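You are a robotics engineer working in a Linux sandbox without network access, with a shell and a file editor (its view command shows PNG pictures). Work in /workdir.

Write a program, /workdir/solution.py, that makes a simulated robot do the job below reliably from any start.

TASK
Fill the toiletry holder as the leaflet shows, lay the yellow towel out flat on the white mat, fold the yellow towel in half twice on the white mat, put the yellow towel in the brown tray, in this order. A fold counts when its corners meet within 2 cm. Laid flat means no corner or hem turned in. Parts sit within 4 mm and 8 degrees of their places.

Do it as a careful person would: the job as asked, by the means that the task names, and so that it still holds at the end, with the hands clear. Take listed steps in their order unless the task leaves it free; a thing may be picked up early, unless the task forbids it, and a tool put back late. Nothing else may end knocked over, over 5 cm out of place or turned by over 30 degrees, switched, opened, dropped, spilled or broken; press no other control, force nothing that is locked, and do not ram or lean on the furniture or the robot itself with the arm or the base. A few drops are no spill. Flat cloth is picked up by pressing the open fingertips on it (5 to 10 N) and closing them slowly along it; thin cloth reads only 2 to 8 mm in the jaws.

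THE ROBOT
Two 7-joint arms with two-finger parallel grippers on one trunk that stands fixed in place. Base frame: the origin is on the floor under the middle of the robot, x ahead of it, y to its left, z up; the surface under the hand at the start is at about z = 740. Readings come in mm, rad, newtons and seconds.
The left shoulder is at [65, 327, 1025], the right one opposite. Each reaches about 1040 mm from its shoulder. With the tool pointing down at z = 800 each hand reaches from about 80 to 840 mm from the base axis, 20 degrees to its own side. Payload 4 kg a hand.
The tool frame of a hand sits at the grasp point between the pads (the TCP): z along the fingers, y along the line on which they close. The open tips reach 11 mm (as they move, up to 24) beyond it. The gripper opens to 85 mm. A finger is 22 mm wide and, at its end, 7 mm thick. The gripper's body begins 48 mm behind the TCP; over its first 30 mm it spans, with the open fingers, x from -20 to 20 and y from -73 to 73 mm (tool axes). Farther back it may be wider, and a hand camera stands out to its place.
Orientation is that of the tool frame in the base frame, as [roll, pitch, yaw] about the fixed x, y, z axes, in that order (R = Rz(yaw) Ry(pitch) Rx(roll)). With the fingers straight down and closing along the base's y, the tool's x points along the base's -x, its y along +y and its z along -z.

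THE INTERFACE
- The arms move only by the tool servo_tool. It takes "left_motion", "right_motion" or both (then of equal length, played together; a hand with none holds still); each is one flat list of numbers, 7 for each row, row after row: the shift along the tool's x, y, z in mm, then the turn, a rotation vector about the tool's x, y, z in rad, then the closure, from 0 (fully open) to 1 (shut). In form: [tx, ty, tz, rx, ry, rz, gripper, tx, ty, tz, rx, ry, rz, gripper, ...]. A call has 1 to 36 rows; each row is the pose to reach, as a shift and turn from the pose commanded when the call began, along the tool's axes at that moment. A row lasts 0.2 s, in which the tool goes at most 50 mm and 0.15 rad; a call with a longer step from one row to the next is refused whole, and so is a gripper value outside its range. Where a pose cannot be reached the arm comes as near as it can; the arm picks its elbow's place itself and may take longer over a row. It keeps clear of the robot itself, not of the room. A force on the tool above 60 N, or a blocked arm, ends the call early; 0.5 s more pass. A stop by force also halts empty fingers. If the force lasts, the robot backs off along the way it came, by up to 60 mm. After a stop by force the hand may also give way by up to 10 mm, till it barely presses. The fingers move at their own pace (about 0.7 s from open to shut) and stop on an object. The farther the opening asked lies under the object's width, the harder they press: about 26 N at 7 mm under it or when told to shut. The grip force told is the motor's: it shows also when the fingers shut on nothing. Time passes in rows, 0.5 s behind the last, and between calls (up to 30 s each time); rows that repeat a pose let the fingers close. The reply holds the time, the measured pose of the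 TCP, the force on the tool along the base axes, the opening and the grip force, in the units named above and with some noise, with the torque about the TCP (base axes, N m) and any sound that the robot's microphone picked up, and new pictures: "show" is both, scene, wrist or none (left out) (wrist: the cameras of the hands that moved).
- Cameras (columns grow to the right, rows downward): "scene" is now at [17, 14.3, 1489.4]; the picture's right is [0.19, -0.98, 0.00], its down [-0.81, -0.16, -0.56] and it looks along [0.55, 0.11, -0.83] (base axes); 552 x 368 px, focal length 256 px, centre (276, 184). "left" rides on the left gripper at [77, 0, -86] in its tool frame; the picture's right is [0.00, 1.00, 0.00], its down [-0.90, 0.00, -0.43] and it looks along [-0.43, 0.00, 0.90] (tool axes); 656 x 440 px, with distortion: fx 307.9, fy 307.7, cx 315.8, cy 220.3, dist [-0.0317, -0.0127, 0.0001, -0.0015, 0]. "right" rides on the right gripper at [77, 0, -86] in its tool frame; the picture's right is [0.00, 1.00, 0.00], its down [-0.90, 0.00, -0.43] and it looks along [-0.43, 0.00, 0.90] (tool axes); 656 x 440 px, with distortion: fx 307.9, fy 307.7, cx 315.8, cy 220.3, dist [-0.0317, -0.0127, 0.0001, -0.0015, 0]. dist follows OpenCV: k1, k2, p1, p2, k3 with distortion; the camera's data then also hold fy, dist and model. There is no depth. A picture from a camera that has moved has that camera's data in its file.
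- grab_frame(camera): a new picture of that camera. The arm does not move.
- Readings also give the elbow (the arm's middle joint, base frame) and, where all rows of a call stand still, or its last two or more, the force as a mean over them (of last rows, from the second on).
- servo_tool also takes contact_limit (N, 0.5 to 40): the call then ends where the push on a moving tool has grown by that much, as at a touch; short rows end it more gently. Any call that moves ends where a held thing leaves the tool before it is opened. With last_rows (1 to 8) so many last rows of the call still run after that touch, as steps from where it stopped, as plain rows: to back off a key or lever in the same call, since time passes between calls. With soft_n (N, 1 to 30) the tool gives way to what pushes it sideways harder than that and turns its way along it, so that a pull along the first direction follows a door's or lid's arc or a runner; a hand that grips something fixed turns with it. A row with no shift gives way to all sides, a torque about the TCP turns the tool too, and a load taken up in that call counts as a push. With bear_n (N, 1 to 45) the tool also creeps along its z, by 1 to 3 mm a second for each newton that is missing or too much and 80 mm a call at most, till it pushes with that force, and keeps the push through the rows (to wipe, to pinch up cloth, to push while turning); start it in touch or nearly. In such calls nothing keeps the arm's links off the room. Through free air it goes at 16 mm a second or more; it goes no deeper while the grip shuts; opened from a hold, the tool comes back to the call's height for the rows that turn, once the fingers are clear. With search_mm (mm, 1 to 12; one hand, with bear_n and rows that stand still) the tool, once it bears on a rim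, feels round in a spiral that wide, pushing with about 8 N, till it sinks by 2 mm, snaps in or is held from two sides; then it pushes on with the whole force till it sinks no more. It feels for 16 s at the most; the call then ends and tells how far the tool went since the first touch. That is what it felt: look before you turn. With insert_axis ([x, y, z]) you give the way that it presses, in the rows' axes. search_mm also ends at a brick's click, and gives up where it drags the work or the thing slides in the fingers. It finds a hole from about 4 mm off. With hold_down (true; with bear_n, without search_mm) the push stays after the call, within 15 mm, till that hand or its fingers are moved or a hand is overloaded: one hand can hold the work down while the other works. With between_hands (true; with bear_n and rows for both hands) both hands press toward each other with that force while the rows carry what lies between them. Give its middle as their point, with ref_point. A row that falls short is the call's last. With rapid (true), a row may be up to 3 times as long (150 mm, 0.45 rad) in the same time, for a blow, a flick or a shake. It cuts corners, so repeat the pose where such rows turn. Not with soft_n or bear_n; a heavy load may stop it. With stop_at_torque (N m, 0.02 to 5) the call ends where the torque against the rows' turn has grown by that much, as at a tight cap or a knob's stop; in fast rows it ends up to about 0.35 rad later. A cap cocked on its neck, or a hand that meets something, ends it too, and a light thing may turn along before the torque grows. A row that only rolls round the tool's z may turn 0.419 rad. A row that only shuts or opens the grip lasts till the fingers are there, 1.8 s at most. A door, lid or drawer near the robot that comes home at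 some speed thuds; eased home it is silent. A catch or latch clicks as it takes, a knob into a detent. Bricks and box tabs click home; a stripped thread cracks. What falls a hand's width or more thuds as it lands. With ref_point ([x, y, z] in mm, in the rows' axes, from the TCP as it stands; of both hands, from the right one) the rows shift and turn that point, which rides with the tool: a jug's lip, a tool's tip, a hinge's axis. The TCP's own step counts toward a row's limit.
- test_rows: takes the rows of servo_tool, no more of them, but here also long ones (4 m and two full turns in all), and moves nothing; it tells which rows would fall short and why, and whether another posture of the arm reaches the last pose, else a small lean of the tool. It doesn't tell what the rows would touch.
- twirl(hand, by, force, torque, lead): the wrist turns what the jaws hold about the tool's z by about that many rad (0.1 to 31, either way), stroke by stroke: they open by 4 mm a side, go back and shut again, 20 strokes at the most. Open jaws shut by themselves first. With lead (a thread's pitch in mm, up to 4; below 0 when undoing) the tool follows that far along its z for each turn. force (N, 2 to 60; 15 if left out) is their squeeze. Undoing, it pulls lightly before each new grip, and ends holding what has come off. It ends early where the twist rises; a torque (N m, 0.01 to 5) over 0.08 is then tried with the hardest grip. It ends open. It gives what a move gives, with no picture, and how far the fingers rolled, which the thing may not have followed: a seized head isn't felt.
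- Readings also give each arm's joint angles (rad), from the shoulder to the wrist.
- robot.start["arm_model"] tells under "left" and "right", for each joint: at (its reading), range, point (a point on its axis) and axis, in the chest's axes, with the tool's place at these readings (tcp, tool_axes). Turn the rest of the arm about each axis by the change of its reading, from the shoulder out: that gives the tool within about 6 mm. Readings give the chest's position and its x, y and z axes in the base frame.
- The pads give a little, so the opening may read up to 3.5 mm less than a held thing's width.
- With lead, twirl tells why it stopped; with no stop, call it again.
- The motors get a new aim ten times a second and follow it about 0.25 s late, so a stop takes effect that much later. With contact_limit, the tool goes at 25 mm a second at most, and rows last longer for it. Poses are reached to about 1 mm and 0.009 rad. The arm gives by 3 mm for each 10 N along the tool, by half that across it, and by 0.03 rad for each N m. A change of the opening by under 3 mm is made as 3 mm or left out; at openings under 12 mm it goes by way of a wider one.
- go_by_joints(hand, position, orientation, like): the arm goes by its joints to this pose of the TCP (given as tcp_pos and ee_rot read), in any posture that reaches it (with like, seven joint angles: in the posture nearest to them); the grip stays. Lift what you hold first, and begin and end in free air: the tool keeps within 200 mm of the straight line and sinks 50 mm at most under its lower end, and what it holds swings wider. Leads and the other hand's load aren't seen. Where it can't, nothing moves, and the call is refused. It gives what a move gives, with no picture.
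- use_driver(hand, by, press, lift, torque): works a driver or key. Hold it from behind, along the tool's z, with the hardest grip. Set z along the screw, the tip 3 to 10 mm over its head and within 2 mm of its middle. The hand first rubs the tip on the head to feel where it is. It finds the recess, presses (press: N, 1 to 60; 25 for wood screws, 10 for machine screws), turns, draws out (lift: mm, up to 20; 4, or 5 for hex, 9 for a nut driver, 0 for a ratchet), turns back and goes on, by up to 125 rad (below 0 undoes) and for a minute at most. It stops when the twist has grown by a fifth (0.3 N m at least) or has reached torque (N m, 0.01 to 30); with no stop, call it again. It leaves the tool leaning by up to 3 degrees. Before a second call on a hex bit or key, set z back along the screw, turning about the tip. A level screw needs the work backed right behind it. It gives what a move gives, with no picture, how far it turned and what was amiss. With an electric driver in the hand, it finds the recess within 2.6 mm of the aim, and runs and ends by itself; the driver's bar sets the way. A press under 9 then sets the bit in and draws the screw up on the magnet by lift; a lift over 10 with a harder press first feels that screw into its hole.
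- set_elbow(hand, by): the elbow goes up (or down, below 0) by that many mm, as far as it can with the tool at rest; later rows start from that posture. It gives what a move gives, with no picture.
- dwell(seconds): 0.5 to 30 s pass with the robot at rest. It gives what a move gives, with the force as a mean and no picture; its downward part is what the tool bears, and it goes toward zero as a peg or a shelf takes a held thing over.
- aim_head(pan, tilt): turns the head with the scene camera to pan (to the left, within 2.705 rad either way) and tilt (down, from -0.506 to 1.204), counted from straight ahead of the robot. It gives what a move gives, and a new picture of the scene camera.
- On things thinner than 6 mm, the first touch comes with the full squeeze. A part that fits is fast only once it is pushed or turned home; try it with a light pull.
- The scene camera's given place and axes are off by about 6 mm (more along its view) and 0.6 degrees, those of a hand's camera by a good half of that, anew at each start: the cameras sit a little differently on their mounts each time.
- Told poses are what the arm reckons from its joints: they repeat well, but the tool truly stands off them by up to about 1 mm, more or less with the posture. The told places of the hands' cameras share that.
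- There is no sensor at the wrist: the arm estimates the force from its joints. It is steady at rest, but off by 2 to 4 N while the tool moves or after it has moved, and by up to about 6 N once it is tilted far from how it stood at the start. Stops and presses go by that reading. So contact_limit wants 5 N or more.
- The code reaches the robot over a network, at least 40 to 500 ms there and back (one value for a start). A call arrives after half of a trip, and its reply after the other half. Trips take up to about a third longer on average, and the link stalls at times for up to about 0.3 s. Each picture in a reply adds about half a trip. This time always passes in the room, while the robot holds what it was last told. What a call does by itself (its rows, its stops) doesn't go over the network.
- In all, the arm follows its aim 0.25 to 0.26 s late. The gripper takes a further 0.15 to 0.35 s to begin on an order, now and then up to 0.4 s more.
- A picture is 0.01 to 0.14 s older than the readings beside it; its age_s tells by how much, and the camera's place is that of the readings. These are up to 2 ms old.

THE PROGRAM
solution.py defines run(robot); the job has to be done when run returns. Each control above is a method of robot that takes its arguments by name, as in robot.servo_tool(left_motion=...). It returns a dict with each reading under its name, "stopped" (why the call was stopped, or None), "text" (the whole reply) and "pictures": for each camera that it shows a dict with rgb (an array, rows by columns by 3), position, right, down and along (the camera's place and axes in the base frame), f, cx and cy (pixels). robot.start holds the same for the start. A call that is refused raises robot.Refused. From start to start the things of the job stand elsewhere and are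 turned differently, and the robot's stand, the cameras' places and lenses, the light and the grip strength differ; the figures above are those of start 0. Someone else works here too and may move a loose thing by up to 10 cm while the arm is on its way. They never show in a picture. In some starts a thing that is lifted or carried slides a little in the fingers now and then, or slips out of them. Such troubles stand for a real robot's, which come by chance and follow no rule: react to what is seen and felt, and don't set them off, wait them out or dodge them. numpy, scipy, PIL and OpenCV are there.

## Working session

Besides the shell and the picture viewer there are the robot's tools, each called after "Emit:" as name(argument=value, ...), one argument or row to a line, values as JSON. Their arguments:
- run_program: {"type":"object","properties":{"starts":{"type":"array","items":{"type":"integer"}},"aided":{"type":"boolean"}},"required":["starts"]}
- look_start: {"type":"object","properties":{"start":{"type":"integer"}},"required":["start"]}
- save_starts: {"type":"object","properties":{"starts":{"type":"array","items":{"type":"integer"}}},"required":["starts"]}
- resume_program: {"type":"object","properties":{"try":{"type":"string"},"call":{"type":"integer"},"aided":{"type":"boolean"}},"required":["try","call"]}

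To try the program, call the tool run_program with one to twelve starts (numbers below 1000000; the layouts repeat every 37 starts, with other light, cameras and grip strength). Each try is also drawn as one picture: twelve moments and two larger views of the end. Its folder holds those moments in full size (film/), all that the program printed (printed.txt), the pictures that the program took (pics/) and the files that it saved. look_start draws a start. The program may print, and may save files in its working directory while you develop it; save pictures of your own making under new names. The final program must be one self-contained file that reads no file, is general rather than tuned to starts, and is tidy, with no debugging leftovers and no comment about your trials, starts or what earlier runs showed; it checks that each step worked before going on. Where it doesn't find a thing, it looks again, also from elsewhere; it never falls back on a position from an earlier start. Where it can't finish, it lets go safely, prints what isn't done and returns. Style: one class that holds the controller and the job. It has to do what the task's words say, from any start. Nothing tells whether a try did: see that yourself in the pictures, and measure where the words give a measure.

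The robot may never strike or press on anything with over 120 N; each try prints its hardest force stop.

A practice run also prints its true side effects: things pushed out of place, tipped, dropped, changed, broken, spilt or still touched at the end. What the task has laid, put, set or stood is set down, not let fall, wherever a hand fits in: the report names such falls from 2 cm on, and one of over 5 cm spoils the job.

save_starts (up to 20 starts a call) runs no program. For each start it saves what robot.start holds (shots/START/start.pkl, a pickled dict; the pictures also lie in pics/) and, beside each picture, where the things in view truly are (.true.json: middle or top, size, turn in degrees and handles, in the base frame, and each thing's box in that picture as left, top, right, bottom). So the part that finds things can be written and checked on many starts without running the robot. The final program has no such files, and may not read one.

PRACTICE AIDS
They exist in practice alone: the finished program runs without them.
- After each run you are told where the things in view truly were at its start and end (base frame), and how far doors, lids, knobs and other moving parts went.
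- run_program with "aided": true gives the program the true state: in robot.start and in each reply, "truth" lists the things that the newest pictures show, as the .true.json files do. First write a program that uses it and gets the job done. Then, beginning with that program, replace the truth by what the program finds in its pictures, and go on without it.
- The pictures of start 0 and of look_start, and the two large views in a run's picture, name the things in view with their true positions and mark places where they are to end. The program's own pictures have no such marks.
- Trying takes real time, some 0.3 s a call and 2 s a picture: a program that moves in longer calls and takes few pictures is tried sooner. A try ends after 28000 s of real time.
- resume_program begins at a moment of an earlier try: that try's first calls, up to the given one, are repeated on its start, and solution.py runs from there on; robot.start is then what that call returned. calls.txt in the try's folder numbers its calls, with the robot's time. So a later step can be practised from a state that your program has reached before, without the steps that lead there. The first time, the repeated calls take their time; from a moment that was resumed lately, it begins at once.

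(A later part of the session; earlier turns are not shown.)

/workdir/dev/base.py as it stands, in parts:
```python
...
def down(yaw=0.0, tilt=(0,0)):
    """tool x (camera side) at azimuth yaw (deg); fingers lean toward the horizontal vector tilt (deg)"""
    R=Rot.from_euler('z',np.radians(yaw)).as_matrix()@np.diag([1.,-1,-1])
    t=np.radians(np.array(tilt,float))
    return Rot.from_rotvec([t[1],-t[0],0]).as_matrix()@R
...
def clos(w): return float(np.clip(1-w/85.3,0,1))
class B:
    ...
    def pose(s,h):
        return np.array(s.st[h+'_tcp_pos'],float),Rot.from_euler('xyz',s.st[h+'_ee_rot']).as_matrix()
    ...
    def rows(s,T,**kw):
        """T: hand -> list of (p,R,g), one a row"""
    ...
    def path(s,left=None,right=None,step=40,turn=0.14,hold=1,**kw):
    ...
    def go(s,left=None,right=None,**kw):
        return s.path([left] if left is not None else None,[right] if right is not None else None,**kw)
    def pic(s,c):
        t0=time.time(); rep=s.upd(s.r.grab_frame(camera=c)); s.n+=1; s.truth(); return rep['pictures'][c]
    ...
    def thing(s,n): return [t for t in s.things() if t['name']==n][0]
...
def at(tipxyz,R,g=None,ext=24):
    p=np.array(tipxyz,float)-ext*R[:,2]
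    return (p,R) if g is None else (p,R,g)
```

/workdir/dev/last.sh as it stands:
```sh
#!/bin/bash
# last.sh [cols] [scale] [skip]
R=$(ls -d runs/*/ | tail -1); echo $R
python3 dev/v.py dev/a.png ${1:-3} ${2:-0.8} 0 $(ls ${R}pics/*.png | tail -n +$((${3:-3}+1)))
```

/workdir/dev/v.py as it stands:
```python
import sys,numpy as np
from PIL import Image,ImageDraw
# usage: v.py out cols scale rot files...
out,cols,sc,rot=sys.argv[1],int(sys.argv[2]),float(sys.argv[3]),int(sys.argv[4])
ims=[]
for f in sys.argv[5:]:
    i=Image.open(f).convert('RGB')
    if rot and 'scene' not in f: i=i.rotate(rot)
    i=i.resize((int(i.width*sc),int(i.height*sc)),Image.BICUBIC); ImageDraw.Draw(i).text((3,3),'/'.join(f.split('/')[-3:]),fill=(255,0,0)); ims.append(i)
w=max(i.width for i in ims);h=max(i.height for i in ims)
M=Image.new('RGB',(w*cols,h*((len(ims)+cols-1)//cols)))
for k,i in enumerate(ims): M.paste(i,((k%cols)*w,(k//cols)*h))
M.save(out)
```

View /workdir/dev/a.png

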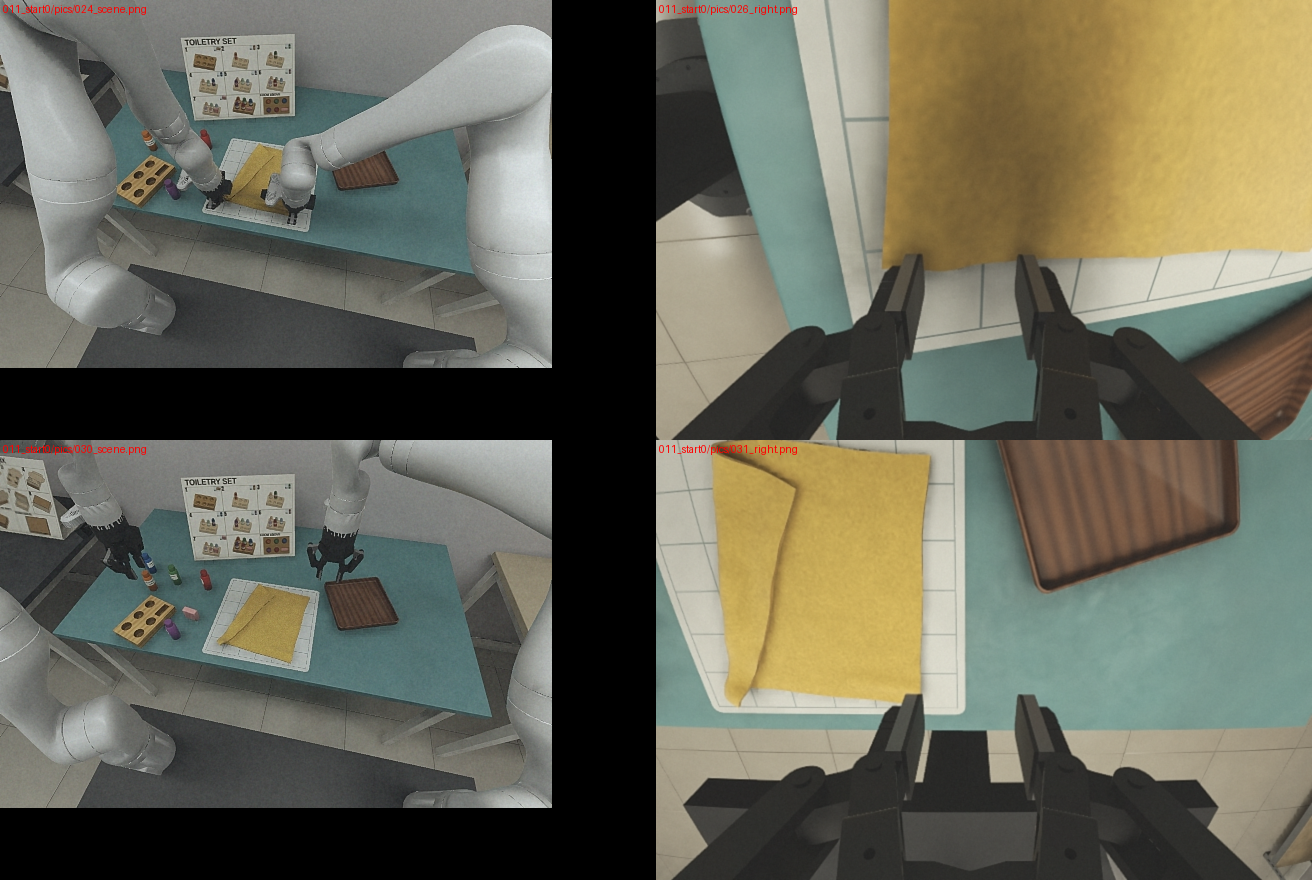

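```bash
cd /workdir; cat >> dev/base.py <<'E'
def unit(v): v=np.array(v,float); return v/np.linalg.norm(v)
def pinch2(b,hs,w0,n=5,force=7,**kw):
    T={}
    for h in hs:
        p,R=b.pose(h)
        T[h]=[(p,R,clos(w0))]*2+[(p+[0,0,0.3*(i%2)],R,clos(w0*(1-i/n))) for i in range(1,n+1)]+[(p,R,1.0)]*1
    return b.rows(T,bear_n=force,**kw)
E
cat dev/base.py > solution.py; cat >> solution.py <<'E'
def run(robot):
    b=B(robot)
    b.pic('scene')
    T=b.thing('yellow towel'); C=np.array(T['own_corners'])[:,:2]; A,Bc=C[0],C[1]
    u=unit(Bc-A); v=np.array([-u[1],u[0]]); yaw=np.degrees(np.arctan2(u[1],u[0]))
    PA=A+12*u+26*v; PB=Bc-12*u+26*v
    b.path(left=[([*PA,850],down(yaw),clos(40)),([*PA,769],)],right=[([*PB,850],down(yaw),clos(40)),([*PB,769],)])
    pinch2(b,['left','right'],40,n=10)
    b.pic('left')
    if min(b.st['right_gripper_width'],b.st['left_gripper_width'])<1: return
    def both(x,z,t,g=None,half=129,yc=150,a=-90):
        e=np.array([np.cos(np.radians(a)),np.sin(np.radians(a))])*half
        return dict(left=at([x-e[0],yc-e[1],z],down(a,(t,0)),g),right=at([x+e[0],yc+e[1],z],down(a,(t,0)),g))
    M=(PA+PB)/2
    W=[both(M[0],850,0,yc=M[1]+20,a=yaw,half=126),both(520,1030,0,yc=100,a=-30,half=126),both(600,1030,15,a=-70),both(700,1020,30),both(690,985,30),both(600,890,25),both(480,790,15),both(440,760,12),both(412,752,12)]
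    b.path(left=[w['left'] for w in W],right=[w['right'] for w in W],step=35,hold=1)
    b.pic('scene')
    b.go(**both(412,752,12,clos(40)),hold=2)
    b.go(**both(410,860,12))
    b.go(left=([450,480,1000],down(0)),right=([530,-30,1000],down(0)))
    b.pic('scene'); b.pic('right')
E
```

```text
(no output)
```

Emit:
resume_program(
  try="runs/011_start0",
  call=18,
  aided=true,
)

```text
start 0: the program ran to its end; ended at 95 s after 11 calls; force stops 0; side effects: none; picture: runs/012_start0/film.png
truly, at the start (base frame, mm): toiletry holder middle [435.0, 549.0, 754.0], turned -17.0 degrees; orange hair wash bottle middle [586.0, 602.0, 783.0], turned -42.0 degrees; green hair balm bottle middle [634.0, 525.0, 783.0], turned -119.0 degrees; blue shower gel bottle middle [673.0, 648.0, 783.0], turned 15.0 degrees; purple hand cream bottle middle [402.0, 429.0, 783.0], turned 156.0 degrees; red bath foam bottle middle [633.0, 399.0, 783.0], turned 165.0 degrees; pink soap bar middle [487.0, 404.0, 762.0], turned -100.0 degrees; yellow towel middle [440.0, -202.0, 752.0], its own corners [[359.0, -99.0, 743.0], [433.0, -375.0, 745.0], [514.0, -292.0, 743.0], [450.0, -35.0, 761.0]], 46% lying open; white mat top [530.0, 150.0, 742.0], turned -90.0 degrees; brown tray top [666.0, -171.0, 745.0], turned -71.0 degrees; brown tray middle [666.0, -171.0, 752.0], turned -71.0 degrees
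truly, at the end (base frame, mm): toiletry holder middle [435.0, 549.0, 754.0], turned -17.0 degrees; orange hair wash bottle middle [586.0, 602.0, 783.0], turned -42.0 degrees; green hair balm bottle middle [634.0, 525.0, 783.0], turned -119.0 degrees; blue shower gel bottle middle [673.0, 648.0, 783.0], turned 15.0 degrees; purple hand cream bottle middle [402.0, 429.0, 783.0], turned 156.0 degrees; red bath foam bottle middle [633.0, 399.0, 783.0], turned 165.0 degrees; pink soap bar middle [487.0, 404.0, 762.0], turned -100.0 degrees; yellow towel middle [578.0, 64.0, 758.0], its own corners [[515.0, 75.0, 759.0], [557.0, 12.0, 760.0], [717.0, 66.0, 743.0], [444.0, 127.0, 753.0]], 33% lying open; white mat top [530.0, 150.0, 742.0], turned -90.0 degrees; brown tray top [666.0, -171.0, 745.0], turned -71.0 degrees; brown tray middle [666.0, -171.0, 752.0], turned -71.0 degrees
1    TOWEL [527.0, 151.0, 747.0] [[377.0, 34.0, 745.0], [660.0, 7.0, 745.0], [632.0, 139.0, 751.0], [385.0, 265.0, 764.0]] 0.79 771.0
2 rows l p[393.1, 58.9, 768.5] q[0.3, 0.8, -0.5, 1.9, 0.6, 0.6, -1.2] F[1.2, -0.5, 2.0] w39.7 gf0.6 | r p[650.8, 33.4, 769.0] q[0.5, 1.2, -0.3, 0.6, 0.3, 1.3, -0.8] F[0.7, 0.1, 0.3] w40.3 gf0.6 None 77.0 5.1
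3 rows l p[393.2, 59.6, 769.2] q[0.3, 0.8, -0.5, 1.9, 0.6, 0.6, -1.2] F[1.3, -0.7, 5.3] w4.3 gf25.7 | r p[651.9, 36.6, 769.1] q[0.5, 1.2, -0.3, 0.6, 0.3, 1.3, -0.8] F[-1.2, 1.0, 8.4] w4.3 gf25.9 None 81.4 16.7
4    TOWEL [529.0, 143.0, 747.0] [[380.0, 49.0, 743.0], [663.0, 24.0, 743.0], [636.0, 127.0, 752.0], [384.0, 243.0, 762.0]] 0.74 769.0
5 rows l p[407.8, 148.0, 1022.1] q[-0.2, 0.4, -0.9, 1.7, 0.3, 1.3, -0.3] F[1.1, -0.1, -0.2] w4.3 gf26.1 | r p[633.5, 40.7, 986.1] q[0.6, 1.2, -0.3, 0.0, 0.2, 1.9, -1.0] F[0.2, 0.7, -1.7] w4.1 gf26.0 None 84.6 14.5
    > right hand out of reach, approached as far as the arm can: row 9 (row 9: joint 4 at its end (1 is at the shoulder); short by 31.0 mm and 0.07 rad)
6    TOWEL [509.0, 105.0, 870.0] [[389.0, 149.0, 986.0], [642.0, 31.0, 947.0], [638.0, 93.0, 745.0], [367.0, 182.0, 761.0]] 0.22 1010.0
7 rows l p[407.0, 278.8, 774.8] q[-0.2, 0.6, -0.5, 2.4, 1.5, 0.3, -0.1] F[1.1, -0.5, 2.3] w40.0 gf0.1 | r p[407.4, 20.7, 775.0] q[1.0, 0.7, 0.2, 1.8, 0.1, 0.5, -2.5] F[0.9, 0.4, -1.0] w39.7 gf0.1 None 89.0 12.7
8 rows l p[404.8, 279.1, 883.6] q[-0.7, 0.4, -1.1, 2.2, 0.8, 0.7, 0.6] F[1.4, -0.4, -0.2] w40.0 gf0.0 | r p[404.9, 21.3, 884.0] q[1.0, 0.5, 0.2, 1.8, 0.1, 0.7, -2.5] F[0.4, -0.5, -1.2] w39.7 gf0.1 None 90.8 1.9
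9 rows l p[450.8, 480.6, 999.7] q[-0.9, 0.4, -0.8, 1.6, 0.3, 1.2, 0.1] F[0.6, -2.2, 2.1] w40.0 gf0.1 | r p[530.7, -30.5, 999.3] q[0.4, 0.7, -0.3, 1.1, 0.2, 1.4, -0.7] F[0.6, -0.3, -2.2] w39.7 gf0.1 None 94.1 4.3
10    TOWEL [578.0, 64.0, 758.0] [[515.0, 75.0, 759.0], [557.0, 12.0, 760.0], [717.0, 66.0, 743.0], [444.0, 127.0, 753.0]] 0.33 799.0
11    TOWEL [578.0, 64.0, 758.0] [[515.0, 75.0, 759.0], [557.0, 12.0, 760.0], [717.0, 66.0, 743.0], [444.0, 127.0, 753.0]] 0.33 799.0
```

```bash
cd /workdir; dev/last.sh 2 1.0 1; cat $(ls -d runs/*/ | tail -1)calls.txt | tail -1 | cut -c1-250
```

```text
runs/012_start0/
29 94.8 s grab_frame
```

View /workdir/dev/a.png

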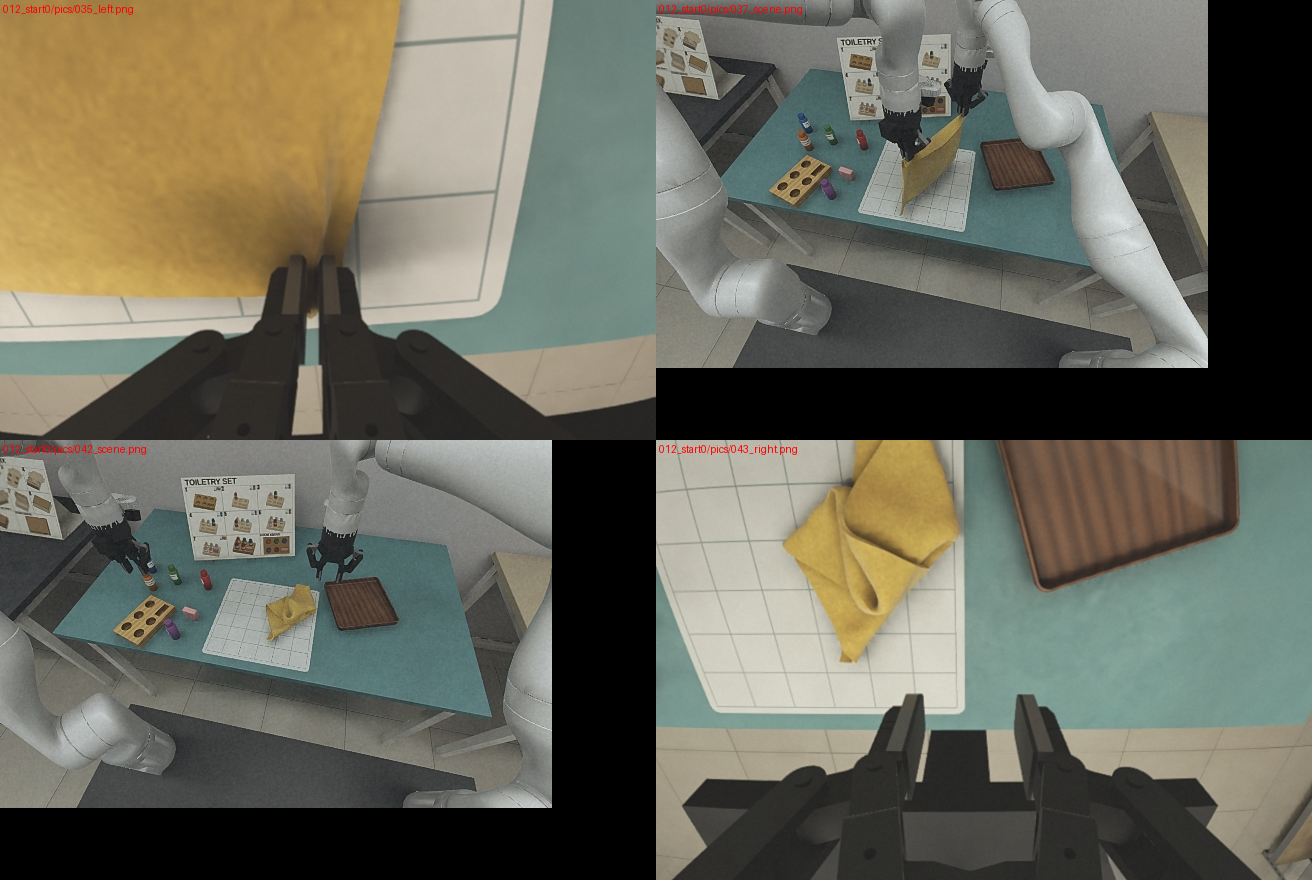

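```bash
cd /workdir; cat >> dev/base.py <<'E'
SH={'left':np.array([60,330,1025.]),'right':np.array([60,-330,1025.])}
def slack(h,tcp,R):
    w=tcp-309.5*R[:,2]-SH[h]; d=np.linalg.norm(w)
    if d>=734 or d<110: return 700-d if d>400 else d-275
    a=np.arccos((d*d+314.4**2-420.8**2)/(2*d*314.4)); e=np.arcsin(w[2]/d)-a
    f=np.r_[unit(w[:2])*np.cos(e),np.sin(e)]
    return min(700-d,d-275,(108-np.degrees(np.arccos(f@R[:,2])))*3)
def fit(h,tipxyz,yaw,tilt=(0,0),g=None):
    rad=unit((np.array(tipxyz)-SH[h])[:2])
    for k in sorted(range(-40,61),key=abs):
        t=at(tipxyz,down(yaw,np.array(tilt)+k*rad),g)
        if slack(h,t[0],t[1])>=0: return t
    raise RuntimeError('reach')
E
cat dev/base.py > solution.py; cat >> solution.py <<'E'
def run(robot):
    b=B(robot)
    PA,PB=b.pose('left')[0][:2],b.pose('right')[0][:2]; yaw=-5.5
    def both(x,z,t,g=None,half=129,yc=150,a=-90):
        e=np.array([np.cos(np.radians(a)),np.sin(np.radians(a))])*half
        return dict(left=fit('left',[x-e[0],yc-e[1],z],a,(t,0),g),right=fit('right',[x+e[0],yc+e[1],z],a,(t,0),g))
    M=(PA+PB)/2
    W=[both(M[0],850,0,yc=M[1]+20,a=yaw,half=126),both(520,1030,0,yc=100,a=-30,half=126),both(600,1030,15,a=-70),both(700,1020,30),both(690,985,30),both(600,890,25),both(480,790,15),both(440,760,12),both(412,752,12)]
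    b.path(left=[w['left'] for w in W],right=[w['right'] for w in W],step=35,hold=1)
    b.pic('scene')
    if b.pose('left')[0][2]>800: return
    b.go(**both(412,752,12,clos(40)),hold=2)
    b.go(**both(410,860,12))
    b.go(left=([450,480,1000],down(0)),right=([530,-30,1000],down(0)))
    b.pic('scene'); b.pic('right')
E
```

```text
(no output)
```

Emit:
resume_program(
  try="runs/012_start0",
  call=21,
  aided=true,
)

```text
start 0: the program ran to its end; ended at 97 s after 7 calls; force stops 0; side effects: none; picture: runs/013_start0/film.png
truly, at the start (base frame, mm): toiletry holder middle [435.0, 549.0, 754.0], turned -17.0 degrees; orange hair wash bottle middle [586.0, 602.0, 783.0], turned -42.0 degrees; green hair balm bottle middle [634.0, 525.0, 783.0], turned -119.0 degrees; blue shower gel bottle middle [673.0, 648.0, 783.0], turned 15.0 degrees; purple hand cream bottle middle [402.0, 429.0, 783.0], turned 156.0 degrees; red bath foam bottle middle [633.0, 399.0, 783.0], turned 165.0 degrees; pink soap bar middle [487.0, 404.0, 762.0], turned -100.0 degrees; yellow towel middle [440.0, -202.0, 752.0], its own corners [[359.0, -99.0, 743.0], [433.0, -375.0, 745.0], [514.0, -292.0, 743.0], [450.0, -35.0, 761.0]], 46% lying open; white mat top [530.0, 150.0, 742.0], turned -90.0 degrees; brown tray top [666.0, -171.0, 745.0], turned -71.0 degrees; brown tray middle [666.0, -171.0, 752.0], turned -71.0 degrees
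truly, at the end (base frame, mm): toiletry holder middle [435.0, 549.0, 754.0], turned -17.0 degrees; orange hair wash bottle middle [586.0, 602.0, 783.0], turned -42.0 degrees; green hair balm bottle middle [634.0, 525.0, 783.0], turned -119.0 degrees; blue shower gel bottle middle [673.0, 648.0, 783.0], turned 15.0 degrees; purple hand cream bottle middle [402.0, 429.0, 783.0], turned 156.0 degrees; red bath foam bottle middle [633.0, 399.0, 783.0], turned 165.0 degrees; pink soap bar middle [487.0, 404.0, 762.0], turned -100.0 degrees; yellow towel middle [524.0, 148.0, 746.0], its own corners [[426.0, 300.0, 745.0], [433.0, 9.0, 746.0], [661.0, 6.0, 745.0], [660.0, 296.0, 749.0]], 92% lying open; white mat top [530.0, 150.0, 742.0], turned -90.0 degrees; brown tray top [666.0, -171.0, 745.0], turned -71.0 degrees; brown tray middle [666.0, -171.0, 752.0], turned -71.0 degrees
1 rows l p[406.2, 278.9, 773.9] q[-0.3, 0.6, -0.6, 2.4, 1.6, 0.4, -0.1] F[1.8, -0.6, 2.8] w4.3 gf26.2 | r p[406.1, 18.7, 771.2] q[0.9, 0.7, 0.1, 1.9, 0.3, 0.4, -2.7] F[3.2, 0.0, 3.9] w4.3 gf26.3 None 89.2 42.1
2    TOWEL [524.0, 148.0, 746.0] [[422.0, 301.0, 743.0], [422.0, 9.0, 743.0], [661.0, 6.0, 745.0], [660.0, 296.0, 749.0]] 0.92 762.0
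3 rows l p[407.6, 279.1, 775.3] q[-0.3, 0.6, -0.6, 2.4, 1.5, 0.4, -0.1] F[1.8, 0.9, 1.3] w40.3 gf0.0 | r p[406.2, 19.9, 772.8] q[0.9, 0.7, 0.1, 1.8, 0.3, 0.5, -2.7] F[0.7, -0.6, -1.4] w39.7 gf0.1 None 91.0 6.9
4 rows l p[405.0, 278.7, 883.6] q[-0.7, 0.5, -1.2, 2.2, 0.9, 0.7, 0.5] F[1.1, -0.9, 0.5] w40.3 gf0.1 | r p[405.5, 21.3, 883.5] q[0.9, 0.5, -0.0, 1.7, 0.3, 0.8, -2.6] F[0.3, -0.2, -0.2] w39.7 gf0.1 None 92.8 3.7
5 rows l p[449.8, 480.2, 998.8] q[-1.0, 0.4, -0.9, 1.6, 0.4, 1.2, 0.0] F[0.2, 0.6, 0.9] w40.3 gf0.0 | r p[529.9, -30.1, 1000.0] q[0.3, 0.7, -0.5, 1.1, 0.3, 1.4, -0.8] F[-1.0, 0.7, -1.2] w39.7 gf0.1 None 96.1 3.9
6    TOWEL [524.0, 148.0, 746.0] [[426.0, 300.0, 745.0], [433.0, 9.0, 746.0], [661.0, 6.0, 745.0], [660.0, 296.0, 749.0]] 0.92 759.0
7    TOWEL [524.0, 148.0, 746.0] [[426.0, 300.0, 745.0], [433.0, 9.0, 746.0], [661.0, 6.0, 745.0], [660.0, 296.0, 749.0]] 0.92 759.0
```

```bash
cd /workdir; dev/last.sh 3 0.9 1; cat $(ls -d runs/*/ | tail -1)calls.txt | tail -1 | cut -c1-250
```

```text
runs/013_start0/
28 96.8 s grab_frame
```

View /workdir/dev/a.png

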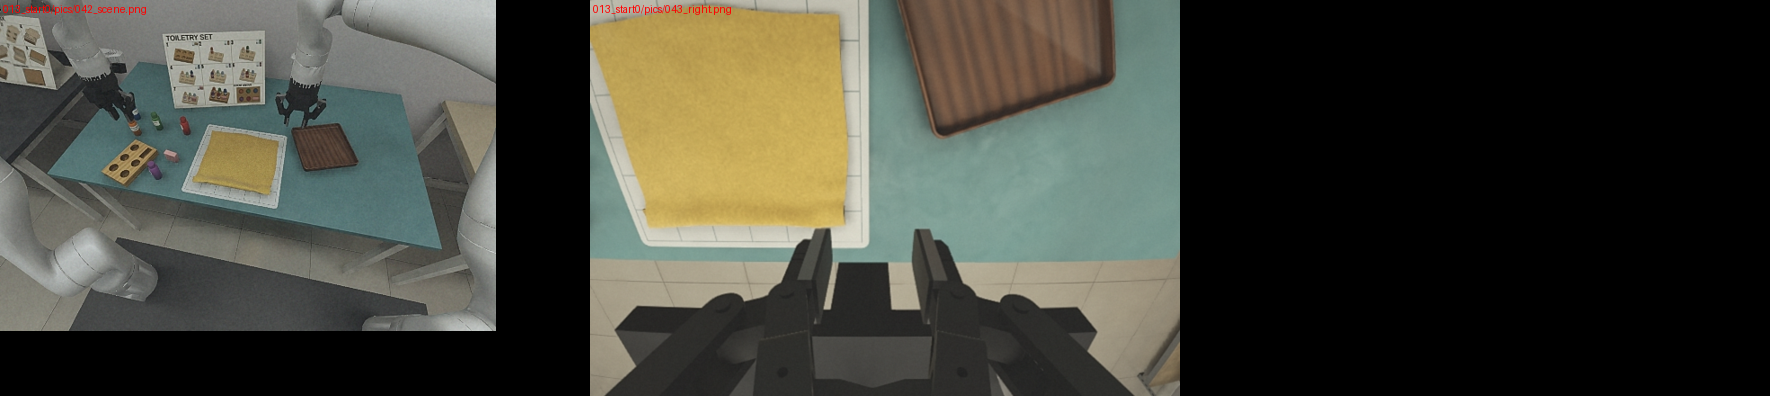

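```bash
cd /workdir; cat >> dev/base.py <<'E'
def both(x,z,t,g=None,half=129,yc=150,a=-90,ext=24):
    e=np.array([np.cos(np.radians(a)),np.sin(np.radians(a))])*half
    return dict(left=fit('left',[x-e[0],yc-e[1],z],a,(t,0),g),right=fit('right',[x+e[0],yc+e[1],z],a,(t,0),g))
def seq(b,W,**kw): return b.path(left=[w['left'] for w in W],right=[w['right'] for w in W],**kw)
E
cat dev/base.py > solution.py; cat >> solution.py <<'E'
def run(robot):
    b=B(robot)
    PA,PB=b.pose('left')[0][:2],b.pose('right')[0][:2]; yaw=-5.5
    M=(PA+PB)/2
    seq(b,[both(M[0],850,0,yc=M[1]+20,a=yaw,half=126),both(520,1030,0,yc=100,a=-30,half=126),both(600,1030,15,a=-70),both(700,1020,30),both(690,985,30),both(600,890,20),both(480,800,5),both(405,775,0)],step=40,hold=0)
    seq(b,[both(412,760,0),both(422,747,0)],step=10,hold=0)
    b.pic('right')
    seq(b,[both(422-5*i,745,0,clos(10*i)) for i in range(1,6)]+[both(390,745,0,clos(50)),both(390,790,0,clos(50)),both(390,850,0,clos(40))],hold=0)
    b.pic('scene')
    T=b.thing('yellow towel'); C=np.array(T['own_corners'])[:,:2]
    x0=(C[0,0]+C[1,0])/2; x1=(C[2,0]+C[3,0])/2; yc=C[:,1].mean()
    if x1-x0<280: return
    seq(b,[both(x0+26,790,0,clos(40),133,yc),both(x0+26,745,0,clos(40),133,yc)],hold=0)
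    pinch2(b,['left','right'],40,n=10)
    xm=(x0+x1)/2; r=xm-x0-26
    W=[both(xm-r*np.cos(a)+10*a/np.pi,752+r*0.8*np.sin(a),0,None,132,yc) for a in np.radians([15,40,65,90,115,140,160])]+[both(x1-26,765,-10,None,132,yc)]
    seq(b,W,step=30,hold=1)
    b.pic('right')
    seq(b,[both(x1-26,765,-10,clos(50),132,yc)],hold=3)
    b.pic('right')
    seq(b,[both(x1-26,850,-10,clos(50),132,yc)],hold=0)
    b.go(left=([450,480,1000],down(0)),right=([560,100,980],down(0)))
    b.pic('right')
E
```

```text
(no output)
```

Emit:
resume_program(
  try="runs/012_start0",
  call=21,
  aided=true,
)

```text
start 0: the program ran to its end; ended at 111 s after 14 calls; force stops 0; side effects: none; picture: runs/014_start0/film.png
truly, at the start (base frame, mm): toiletry holder middle [435.0, 549.0, 754.0], turned -17.0 degrees; orange hair wash bottle middle [586.0, 602.0, 783.0], turned -42.0 degrees; green hair balm bottle middle [634.0, 525.0, 783.0], turned -119.0 degrees; blue shower gel bottle middle [673.0, 648.0, 783.0], turned 15.0 degrees; purple hand cream bottle middle [402.0, 429.0, 783.0], turned 156.0 degrees; red bath foam bottle middle [633.0, 399.0, 783.0], turned 165.0 degrees; pink soap bar middle [487.0, 404.0, 762.0], turned -100.0 degrees; yellow towel middle [440.0, -202.0, 752.0], its own corners [[359.0, -99.0, 743.0], [433.0, -375.0, 745.0], [514.0, -292.0, 743.0], [450.0, -35.0, 761.0]], 46% lying open; white mat top [530.0, 150.0, 742.0], turned -90.0 degrees; brown tray top [666.0, -171.0, 745.0], turned -71.0 degrees; brown tray middle [666.0, -171.0, 752.0], turned -71.0 degrees
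truly, at the end (base frame, mm): toiletry holder middle [435.0, 549.0, 754.0], turned -17.0 degrees; orange hair wash bottle middle [586.0, 602.0, 783.0], turned -42.0 degrees; green hair balm bottle middle [634.0, 525.0, 783.0], turned -119.0 degrees; blue shower gel bottle middle [673.0, 648.0, 783.0], turned 15.0 degrees; purple hand cream bottle middle [402.0, 429.0, 783.0], turned 156.0 degrees; red bath foam bottle middle [633.0, 399.0, 783.0], turned 165.0 degrees; pink soap bar middle [487.0, 404.0, 762.0], turned -100.0 degrees; yellow towel middle [575.0, 149.0, 750.0], its own corners [[594.0, 300.0, 756.0], [603.0, 13.0, 757.0], [623.0, 4.0, 745.0], [623.0, 296.0, 746.0]], 45% lying open; white mat top [530.0, 150.0, 742.0], turned -90.0 degrees; brown tray top [666.0, -171.0, 745.0], turned -71.0 degrees; brown tray middle [666.0, -171.0, 752.0], turned -71.0 degrees; toiletry leaflet middle [912.0, 329.0, 873.0], turned -74.0 degrees
0.9, 0.6] w4.3 gf26.2 | r p[403.6, 18.1, 792.4] q[0.7, 0.7, -0.1, 1.7, 0.1, 0.7, -2.5] F[-0.3, 1.1, -0.6] w4.1 gf26.3 None 88.0 39.0
2 rows l p[421.5, 277.6, 773.7] q[-0.4, 0.8, -0.8, 2.1, 1.0, 0.7, 0.5] F[-0.1, -0.1, 9.5] w4.3 gf25.8 | r p[422.3, 21.4, 773.2] q[0.7, 0.8, -0.1, 1.6, 0.1, 0.7, -2.4] F[-1.0, -1.5, 5.2] w4.1 gf25.8 None 89.5 9.1
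3    TOWEL [514.0, 149.0, 747.0] [[408.0, 299.0, 745.0], [407.0, 12.0, 746.0], [645.0, 3.0, 745.0], [647.0, 293.0, 750.0]] 0.88 767.0
4 rows l p[390.2, 279.8, 870.8] q[-0.6, 0.6, -1.1, 2.1, 0.7, 0.9, 0.7] F[0.7, -1.0, 0.4] w40.3 gf0.1 | r p[389.4, 21.3, 871.6] q[0.7, 0.6, -0.2, 1.6, 0.1, 0.9, -2.5] F[0.4, 0.0, -0.5] w40.0 gf0.0 None 93.2 11.8
5    TOWEL [498.0, 148.0, 745.0] [[353.0, 301.0, 745.0], [350.0, 12.0, 743.0], [634.0, 2.0, 745.0], [640.0, 291.0, 750.0]] 1.0 754.0
6 rows l p[378.2, 284.6, 768.9] q[-0.4, 0.7, -0.8, 2.2, 1.0, 0.6, 0.4] F[1.4, 0.2, 1.1] w40.3 gf0.0 | r p[377.0, 17.6, 768.6] q[0.8, 0.8, -0.1, 1.8, 0.1, 0.6, -2.5] F[0.6, -0.3, -0.5] w40.0 gf0.7 None 95.1 3.6
7 rows l p[378.6, 284.6, 768.9] q[-0.4, 0.7, -0.8, 2.3, 1.1, 0.6, 0.4] F[1.9, 0.2, 7.4] w4.3 gf25.5 | r p[378.8, 19.1, 768.9] q[0.8, 0.8, -0.1, 1.8, 0.1, 0.6, -2.5] F[1.4, -1.1, 7.0] w4.1 gf25.8 None 99.3 19.0
8 rows l p[614.6, 283.8, 785.4] q[-0.3, 1.1, -0.9, 1.2, 0.7, 1.3, 1.0] F[0.8, -0.7, 0.6] w4.3 gf26.0 | r p[613.8, 18.4, 783.1] q[0.5, 1.2, -0.1, 0.6, 0.0, 1.4, -2.1] F[0.4, -0.4, 0.0] w4.1 gf25.8 None 103.5 19.5
9    TOWEL [574.0, 149.0, 750.0] [[598.0, 301.0, 754.0], [601.0, 12.0, 750.0], [623.0, 4.0, 744.0], [623.0, 295.0, 745.0]] 0.44 774.0
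10 rows l p[615.0, 283.4, 788.5] q[-0.3, 1.1, -0.9, 1.2, 0.7, 1.3, 1.0] F[-0.5, 0.4, 0.7] w50.5 gf0.1 | r p[614.4, 18.8, 788.0] q[0.5, 1.2, -0.1, 0.6, 0.0, 1.4, -2.1] F[0.4, 0.0, -2.7] w50.5 gf0.0 None 105.4 6.7
11    TOWEL [575.0, 149.0, 750.0] [[594.0, 300.0, 756.0], [603.0, 13.0, 757.0], [623.0, 4.0, 745.0], [623.0, 296.0, 746.0]] 0.45 779.0
12 rows l p[615.6, 284.0, 873.9] q[-0.3, 1.0, -0.9, 1.1, 0.7, 1.5, 1.1] F[-1.0, -0.8, -0.6] w50.5 gf0.0 | r p[613.8, 18.4, 873.9] q[0.5, 1.1, -0.1, 0.6, 0.0, 1.5, -2.1] F[0.0, -0.3, -2.3] w50.5 gf0.0 None 107.1 1.4
13 rows l p[448.9, 478.2, 1001.1] q[-0.9, 0.4, -0.7, 1.6, 0.3, 1.2, 0.1] F[0.6, -0.6, 0.0] w50.5 gf0.1 | r p[559.5, 100.1, 980.4] q[0.6, 1.0, -0.3, 0.5, 0.3, 1.6, -0.8] F[0.8, 0.1, -1.5] w50.5 gf0.1 None 110.5 3.0
14    TOWEL [575.0, 149.0, 750.0] [[594.0, 300.0, 756.0], [603.0, 13.0, 757.0], [623.0, 4.0, 745.0], [623.0, 296.0, 746.0]] 0.45 779.0
```

```bash
cd /workdir; dev/last.sh 3 0.8 1; cat $(ls -d runs/*/ | tail -1)calls.txt | tail -1 | cut -c1-250;  head -8 $(ls -d runs/*/ | tail -1)printed.txt
```

```text
runs/014_start0/
35 110.7 s grab_frame
1 rows l p[404.2, 279.1, 797.3] q[-0.5, 0.7, -0.9, 2.1, 0.9, 0.7, 0.5] F[2.1, -0.9, 0.6] w4.3 gf26.2 | r p[403.6, 18.1, 792.4] q[0.7, 0.7, -0.1, 1.7, 0.1, 0.7, -2.5] F[-0.3, 1.1, -0.6] w4.1 gf26.3 None 88.0 39.0
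2 rows l p[421.5, 277.6, 773.7] q[-0.4, 0.8, -0.8, 2.1, 1.0, 0.7, 0.5] F[-0.1, -0.1, 9.5] w4.3 gf25.8 | r p[422.3, 21.4, 773.2] q[0.7, 0.8, -0.1, 1.6, 0.1, 0.7, -2.4] F[-1.0, -1.5, 5.2] w4.1 gf25.8 None 89.5 9.1
3    TOWEL [514.0, 149.0, 747.0] [[408.0, 299.0, 745.0], [407.0, 12.0, 746.0], [645.0, 3.0, 745.0], [647.0, 293.0, 750.0]] 0.88 767.0
4 rows l p[390.2, 279.8, 870.8] q[-0.6, 0.6, -1.1, 2.1, 0.7, 0.9, 0.7] F[0.7, -1.0, 0.4] w40.3 gf0.1 | r p[389.4, 21.3, 871.6] q[0.7, 0.6, -0.2, 1.6, 0.1, 0.9, -2.5] F[0.4, 0.0, -0.5] w40.0 gf0.0 None 93.2 11.8
5    TOWEL [498.0, 148.0, 745.0] [[353.0, 301.0, 745.0], [350.0, 12.0, 743.0], [634.0, 2.0, 745.0], [640.0, 291.0, 750.0]] 1.0 754.0
6 rows l p[378.2, 284.6, 768.9] q[-0.4, 0.7, -0.8, 2.2, 1.0, 0.6, 0.4] F[1.4, 0.2, 1.1] w40.3 gf0.0 | r p[377.0, 17.6, 768.6] q[0.8, 0.8, -0.1, 1.8, 0.1, 0.6, -2.5] F[0.6, -0.3, -0.5] w40.0 gf0.7 None 95.1 3.6
7 rows l p[378.6, 284.6, 768.9] q[-0.4, 0.7, -0.8, 2.3, 1.1, 0.6, 0.4] F[1.9, 0.2, 7.4] w4.3 gf25.5 | r p[378.8, 19.1, 768.9] q[0.8, 0.8, -0.1, 1.8, 0.1, 0.6, -2.5] F[1.4, -1.1, 7.0] w4.1 gf25.8 None 99.3 19.0
8 rows l p[614.6, 283.8, 785.4] q[-0.3, 1.1, -0.9, 1.2, 0.7, 1.3, 1.0] F[0.8, -0.7, 0.6] w4.3 gf26.0 | r p[613.8, 18.4, 783.1] q[0.5, 1.2, -0.1, 0.6, 0.0, 1.4, -2.1] F[0.4, -0.4, 0.0] w4.1 gf25.8 None 103.5 19.5
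```

View /workdir/dev/a.png

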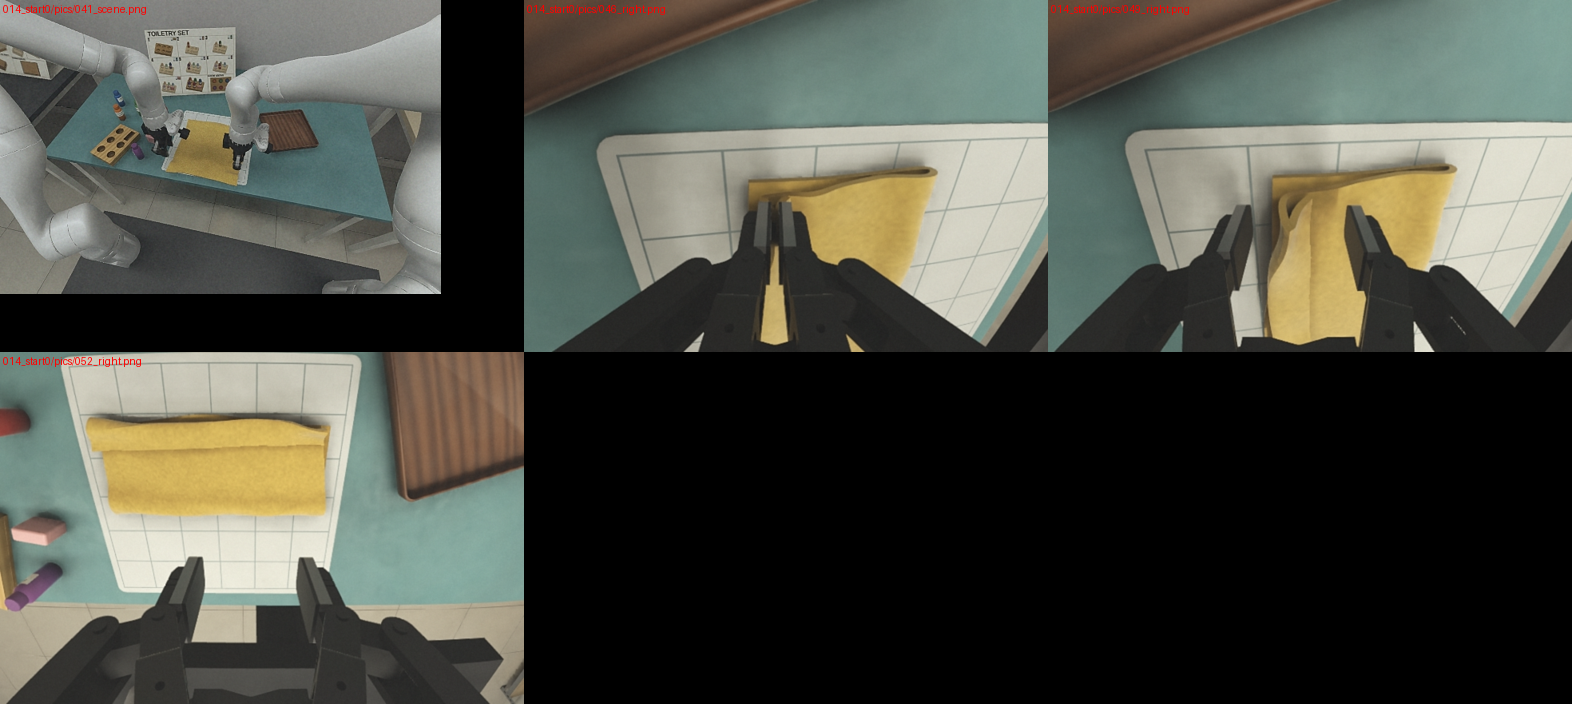

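```bash
cd /workdir; cat dev/base.py > solution.py; cat >> solution.py <<'E'
def run(robot):
    b=B(robot)
    b.pic('scene')
    T=b.thing('yellow towel'); C=np.array(T['own_corners'])[:,:2]
    L=(C[0]+C[3])/2; R=(C[1]+C[2])/2; M=(L+R)/2; a=np.degrees(np.arctan2(*(R-L)[::-1])); half=np.linalg.norm(R-L)/2-13
    seq(b,[both(M[0],790,0,clos(40),half,M[1],a),both(M[0],745,0,clos(40),half,M[1],a)],hold=0)
    pinch2(b,['left','right'],40,n=10)
    yc=150
    seq(b,[both(M[0],900,0,None,half,yc),both(610,905,0,None,half,yc)],step=30,hold=2)
    b.pic('scene')
    seq(b,[both(600,875,0,None,half,yc),both(540,815,10,None,half,yc),both(490,770,20,None,half,yc),both(465,757,25,None,half,yc)],step=25,hold=0)
    seq(b,[both(465,757,25,clos(40),half,yc),both(465,757,25,clos(40),half,yc),both(455,800,15,clos(40),half,yc),both(455,870,0,clos(40),half,yc)],hold=0)
    b.go(left=([450,480,1000],down(0)),right=([560,130,900],down(0)))
    b.pic('right')
    T=b.thing('yellow towel'); C=np.array(T['own_corners'])[:,:2]
    L=(C[0]+C[3])/2; R=(C[1]+C[2])/2; M=(L+R)/2-[68,0]; a=np.degrees(np.arctan2(*(R-L)[::-1]))+90
    b.path(right=[fit('right',[*M,800],a,g=clos(50)),fit('right',[*M,749],a)],hold=0)
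    pinch2(b,['right'],50,n=12)
    b.path(right=[fit('right',[M[0],M[1],905],0),fit('right',[M[0],M[1]+70,905],0)],step=30,hold=2)
    b.pic('scene')
    b.path(right=[fit('right',[M[0],M[1]+60,875],0),fit('right',[M[0],M[1],815],0,(0,10)),fit('right',[M[0],M[1]-50,775],0,(0,20)),fit('right',[M[0],M[1]-75,763],0,(0,25))],step=25,hold=0)
    b.path(right=[fit('right',[M[0],M[1]-75,763],0,(0,25),clos(50))]*2+[fit('right',[M[0],M[1]-85,810],0,(0,15)),([560,130,880],down(0))],hold=0)
    b.pic('right')
E
```

```text
(no output)
```

Emit:
resume_program(
  try="runs/014_start0",
  call=25,
  aided=true,
)

```text
start 0: the program ran to its end; ended at 134 s after 16 calls; force stops 0; side effects: none; picture: runs/015_start0/film.png
truly, at the start (base frame, mm): toiletry holder middle [435.0, 549.0, 754.0], turned -17.0 degrees; orange hair wash bottle middle [586.0, 602.0, 783.0], turned -42.0 degrees; green hair balm bottle middle [634.0, 525.0, 783.0], turned -119.0 degrees; blue shower gel bottle middle [673.0, 648.0, 783.0], turned 15.0 degrees; purple hand cream bottle middle [402.0, 429.0, 783.0], turned 156.0 degrees; red bath foam bottle middle [633.0, 399.0, 783.0], turned 165.0 degrees; pink soap bar middle [487.0, 404.0, 762.0], turned -100.0 degrees; yellow towel middle [440.0, -202.0, 752.0], its own corners [[359.0, -99.0, 743.0], [433.0, -375.0, 745.0], [514.0, -292.0, 743.0], [450.0, -35.0, 761.0]], 46% lying open; white mat top [530.0, 150.0, 742.0], turned -90.0 degrees; brown tray top [666.0, -171.0, 745.0], turned -71.0 degrees; brown tray middle [666.0, -171.0, 752.0], turned -71.0 degrees
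truly, at the end (base frame, mm): toiletry holder middle [435.0, 549.0, 754.0], turned -17.0 degrees; orange hair wash bottle middle [586.0, 602.0, 783.0], turned -42.0 degrees; green hair balm bottle middle [634.0, 525.0, 783.0], turned -119.0 degrees; blue shower gel bottle middle [673.0, 648.0, 783.0], turned 15.0 degrees; purple hand cream bottle middle [402.0, 429.0, 783.0], turned 156.0 degrees; red bath foam bottle middle [633.0, 399.0, 783.0], turned 165.0 degrees; pink soap bar middle [487.0, 404.0, 762.0], turned -100.0 degrees; yellow towel middle [528.0, 129.0, 755.0], its own corners [[588.0, 214.0, 745.0], [589.0, 198.0, 745.0], [612.0, 171.0, 747.0], [579.0, 212.0, 760.0]], 29% lying open; white mat top [530.0, 150.0, 742.0], turned -90.0 degrees; brown tray top [666.0, -171.0, 745.0], turned -71.0 degrees; brown tray middle [666.0, -171.0, 752.0], turned -71.0 degrees; toiletry leaflet middle [912.0, 329.0, 873.0], turned -74.0 degrees
301.0, 745.0], [350.0, 12.0, 743.0], [634.0, 2.0, 745.0], [640.0, 291.0, 750.0]] 1.0 754.0
2 rows l p[496.5, 283.6, 769.3] q[-0.4, 0.9, -0.9, 1.9, 0.9, 0.8, 0.7] F[1.1, -0.9, 0.3] w40.3 gf0.5 | r p[492.2, 19.4, 768.7] q[0.6, 0.9, -0.1, 1.4, 0.1, 0.8, -2.3] F[0.8, -0.1, 1.6] w40.0 gf0.7 None 95.7 4.8
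3 rows l p[497.0, 282.8, 769.1] q[-0.4, 0.9, -0.8, 1.9, 0.9, 0.8, 0.7] F[0.3, -2.4, 6.9] w4.1 gf25.8 | r p[491.4, 19.6, 769.2] q[0.6, 0.9, -0.1, 1.4, 0.1, 0.8, -2.3] F[-0.4, 0.3, 6.8] w4.3 gf25.8 None 103.0 35.9
4 rows l p[610.3, 281.7, 925.1] q[-0.4, 0.9, -1.0, 1.3, 0.7, 1.4, 1.0] F[-0.1, 0.0, 1.2] w4.1 gf26.1 | r p[610.9, 17.7, 924.1] q[0.5, 0.9, -0.1, 0.7, 0.1, 1.5, -2.2] F[-1.8, -0.1, -0.8] w4.3 gf25.7 None 106.2 15.4
5    TOWEL [615.0, 148.0, 836.0] [[627.0, 298.0, 770.0], [615.0, 7.0, 769.0], [620.0, 5.0, 769.0], [637.0, 292.0, 776.0]] 0.13 912.0
6 rows l p[454.6, 281.4, 779.3] q[-0.3, 0.7, -0.7, 2.4, 2.1, 0.6, -0.6] F[1.5, -1.3, 1.1] w4.1 gf25.5 | r p[455.5, 18.5, 778.8] q[1.2, 0.8, 0.4, 1.9, 0.2, 0.2, -2.7] F[0.9, 0.4, -0.5] w4.3 gf25.4 None 110.1 14.8
7 rows l p[456.0, 280.0, 893.4] q[-0.5, 0.6, -0.9, 1.9, 0.6, 1.0, 0.9] F[0.7, -0.9, 0.2] w40.0 gf0.0 | r p[454.7, 17.8, 894.0] q[0.8, 0.6, 0.1, 1.5, -0.1, 1.0, -2.2] F[0.8, 0.3, -0.7] w40.3 gf0.0 None 113.3 5.0
8 rows l p[449.7, 480.7, 1000.3] q[-0.8, 0.4, -0.6, 1.6, 0.2, 1.2, 0.2] F[-0.3, -1.5, 1.3] w40.0 gf0.0 | r p[560.2, 129.9, 899.4] q[0.7, 1.1, -0.2, 0.6, 0.2, 1.5, -0.8] F[-0.3, -0.6, -1.5] w40.3 gf0.1 None 116.7 3.7
9    TOWEL [528.0, 148.0, 748.0] [[594.0, 298.0, 745.0], [589.0, 7.0, 745.0], [598.0, 5.0, 748.0], [595.0, 294.0, 756.0]] 0.52 759.0
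10 rows r p[525.7, 152.2, 774.4] q[0.7, 1.1, -0.3, 0.8, 0.2, 1.2, -0.9] F[0.3, -0.5, -0.6] w49.6 gf0.1 None 118.9 2.1
11 rows r p[527.4, 152.6, 771.9] q[0.7, 1.1, -0.3, 0.8, 0.2, 1.2, -0.9] F[1.3, -0.2, 7.2] w10.4 gf24.9 None 125.1 21.5
12 rows r p[521.9, 218.8, 921.5] q[0.8, 1.0, -0.2, 0.7, 0.2, 1.3, -1.0] F[0.2, -0.1, -1.3] w9.9 gf23.6 None 128.1 11.1
13    TOWEL [533.0, 221.0, 839.0] [[598.0, 239.0, 764.0], [590.0, 192.0, 771.0], [610.0, 183.0, 786.0], [587.0, 247.0, 772.0]] 0.12 916.0
14 rows r p[525.7, 65.1, 786.2] q[0.2, 0.9, -0.5, 1.5, 0.1, 0.5, -0.6] F[0.2, -0.2, -2.2] w9.9 gf23.8 None 131.3 9.7
15 rows r p[561.0, 128.7, 878.6] q[0.7, 1.1, -0.2, 0.6, 0.2, 1.4, -0.8] F[-0.2, -0.4, -1.2] w49.9 gf0.0 None 133.6 4.9
16    TOWEL [528.0, 129.0, 755.0] [[588.0, 214.0, 745.0], [589.0, 198.0, 745.0], [612.0, 171.0, 747.0], [579.0, 212.0, 760.0]] 0.29 778.0
```

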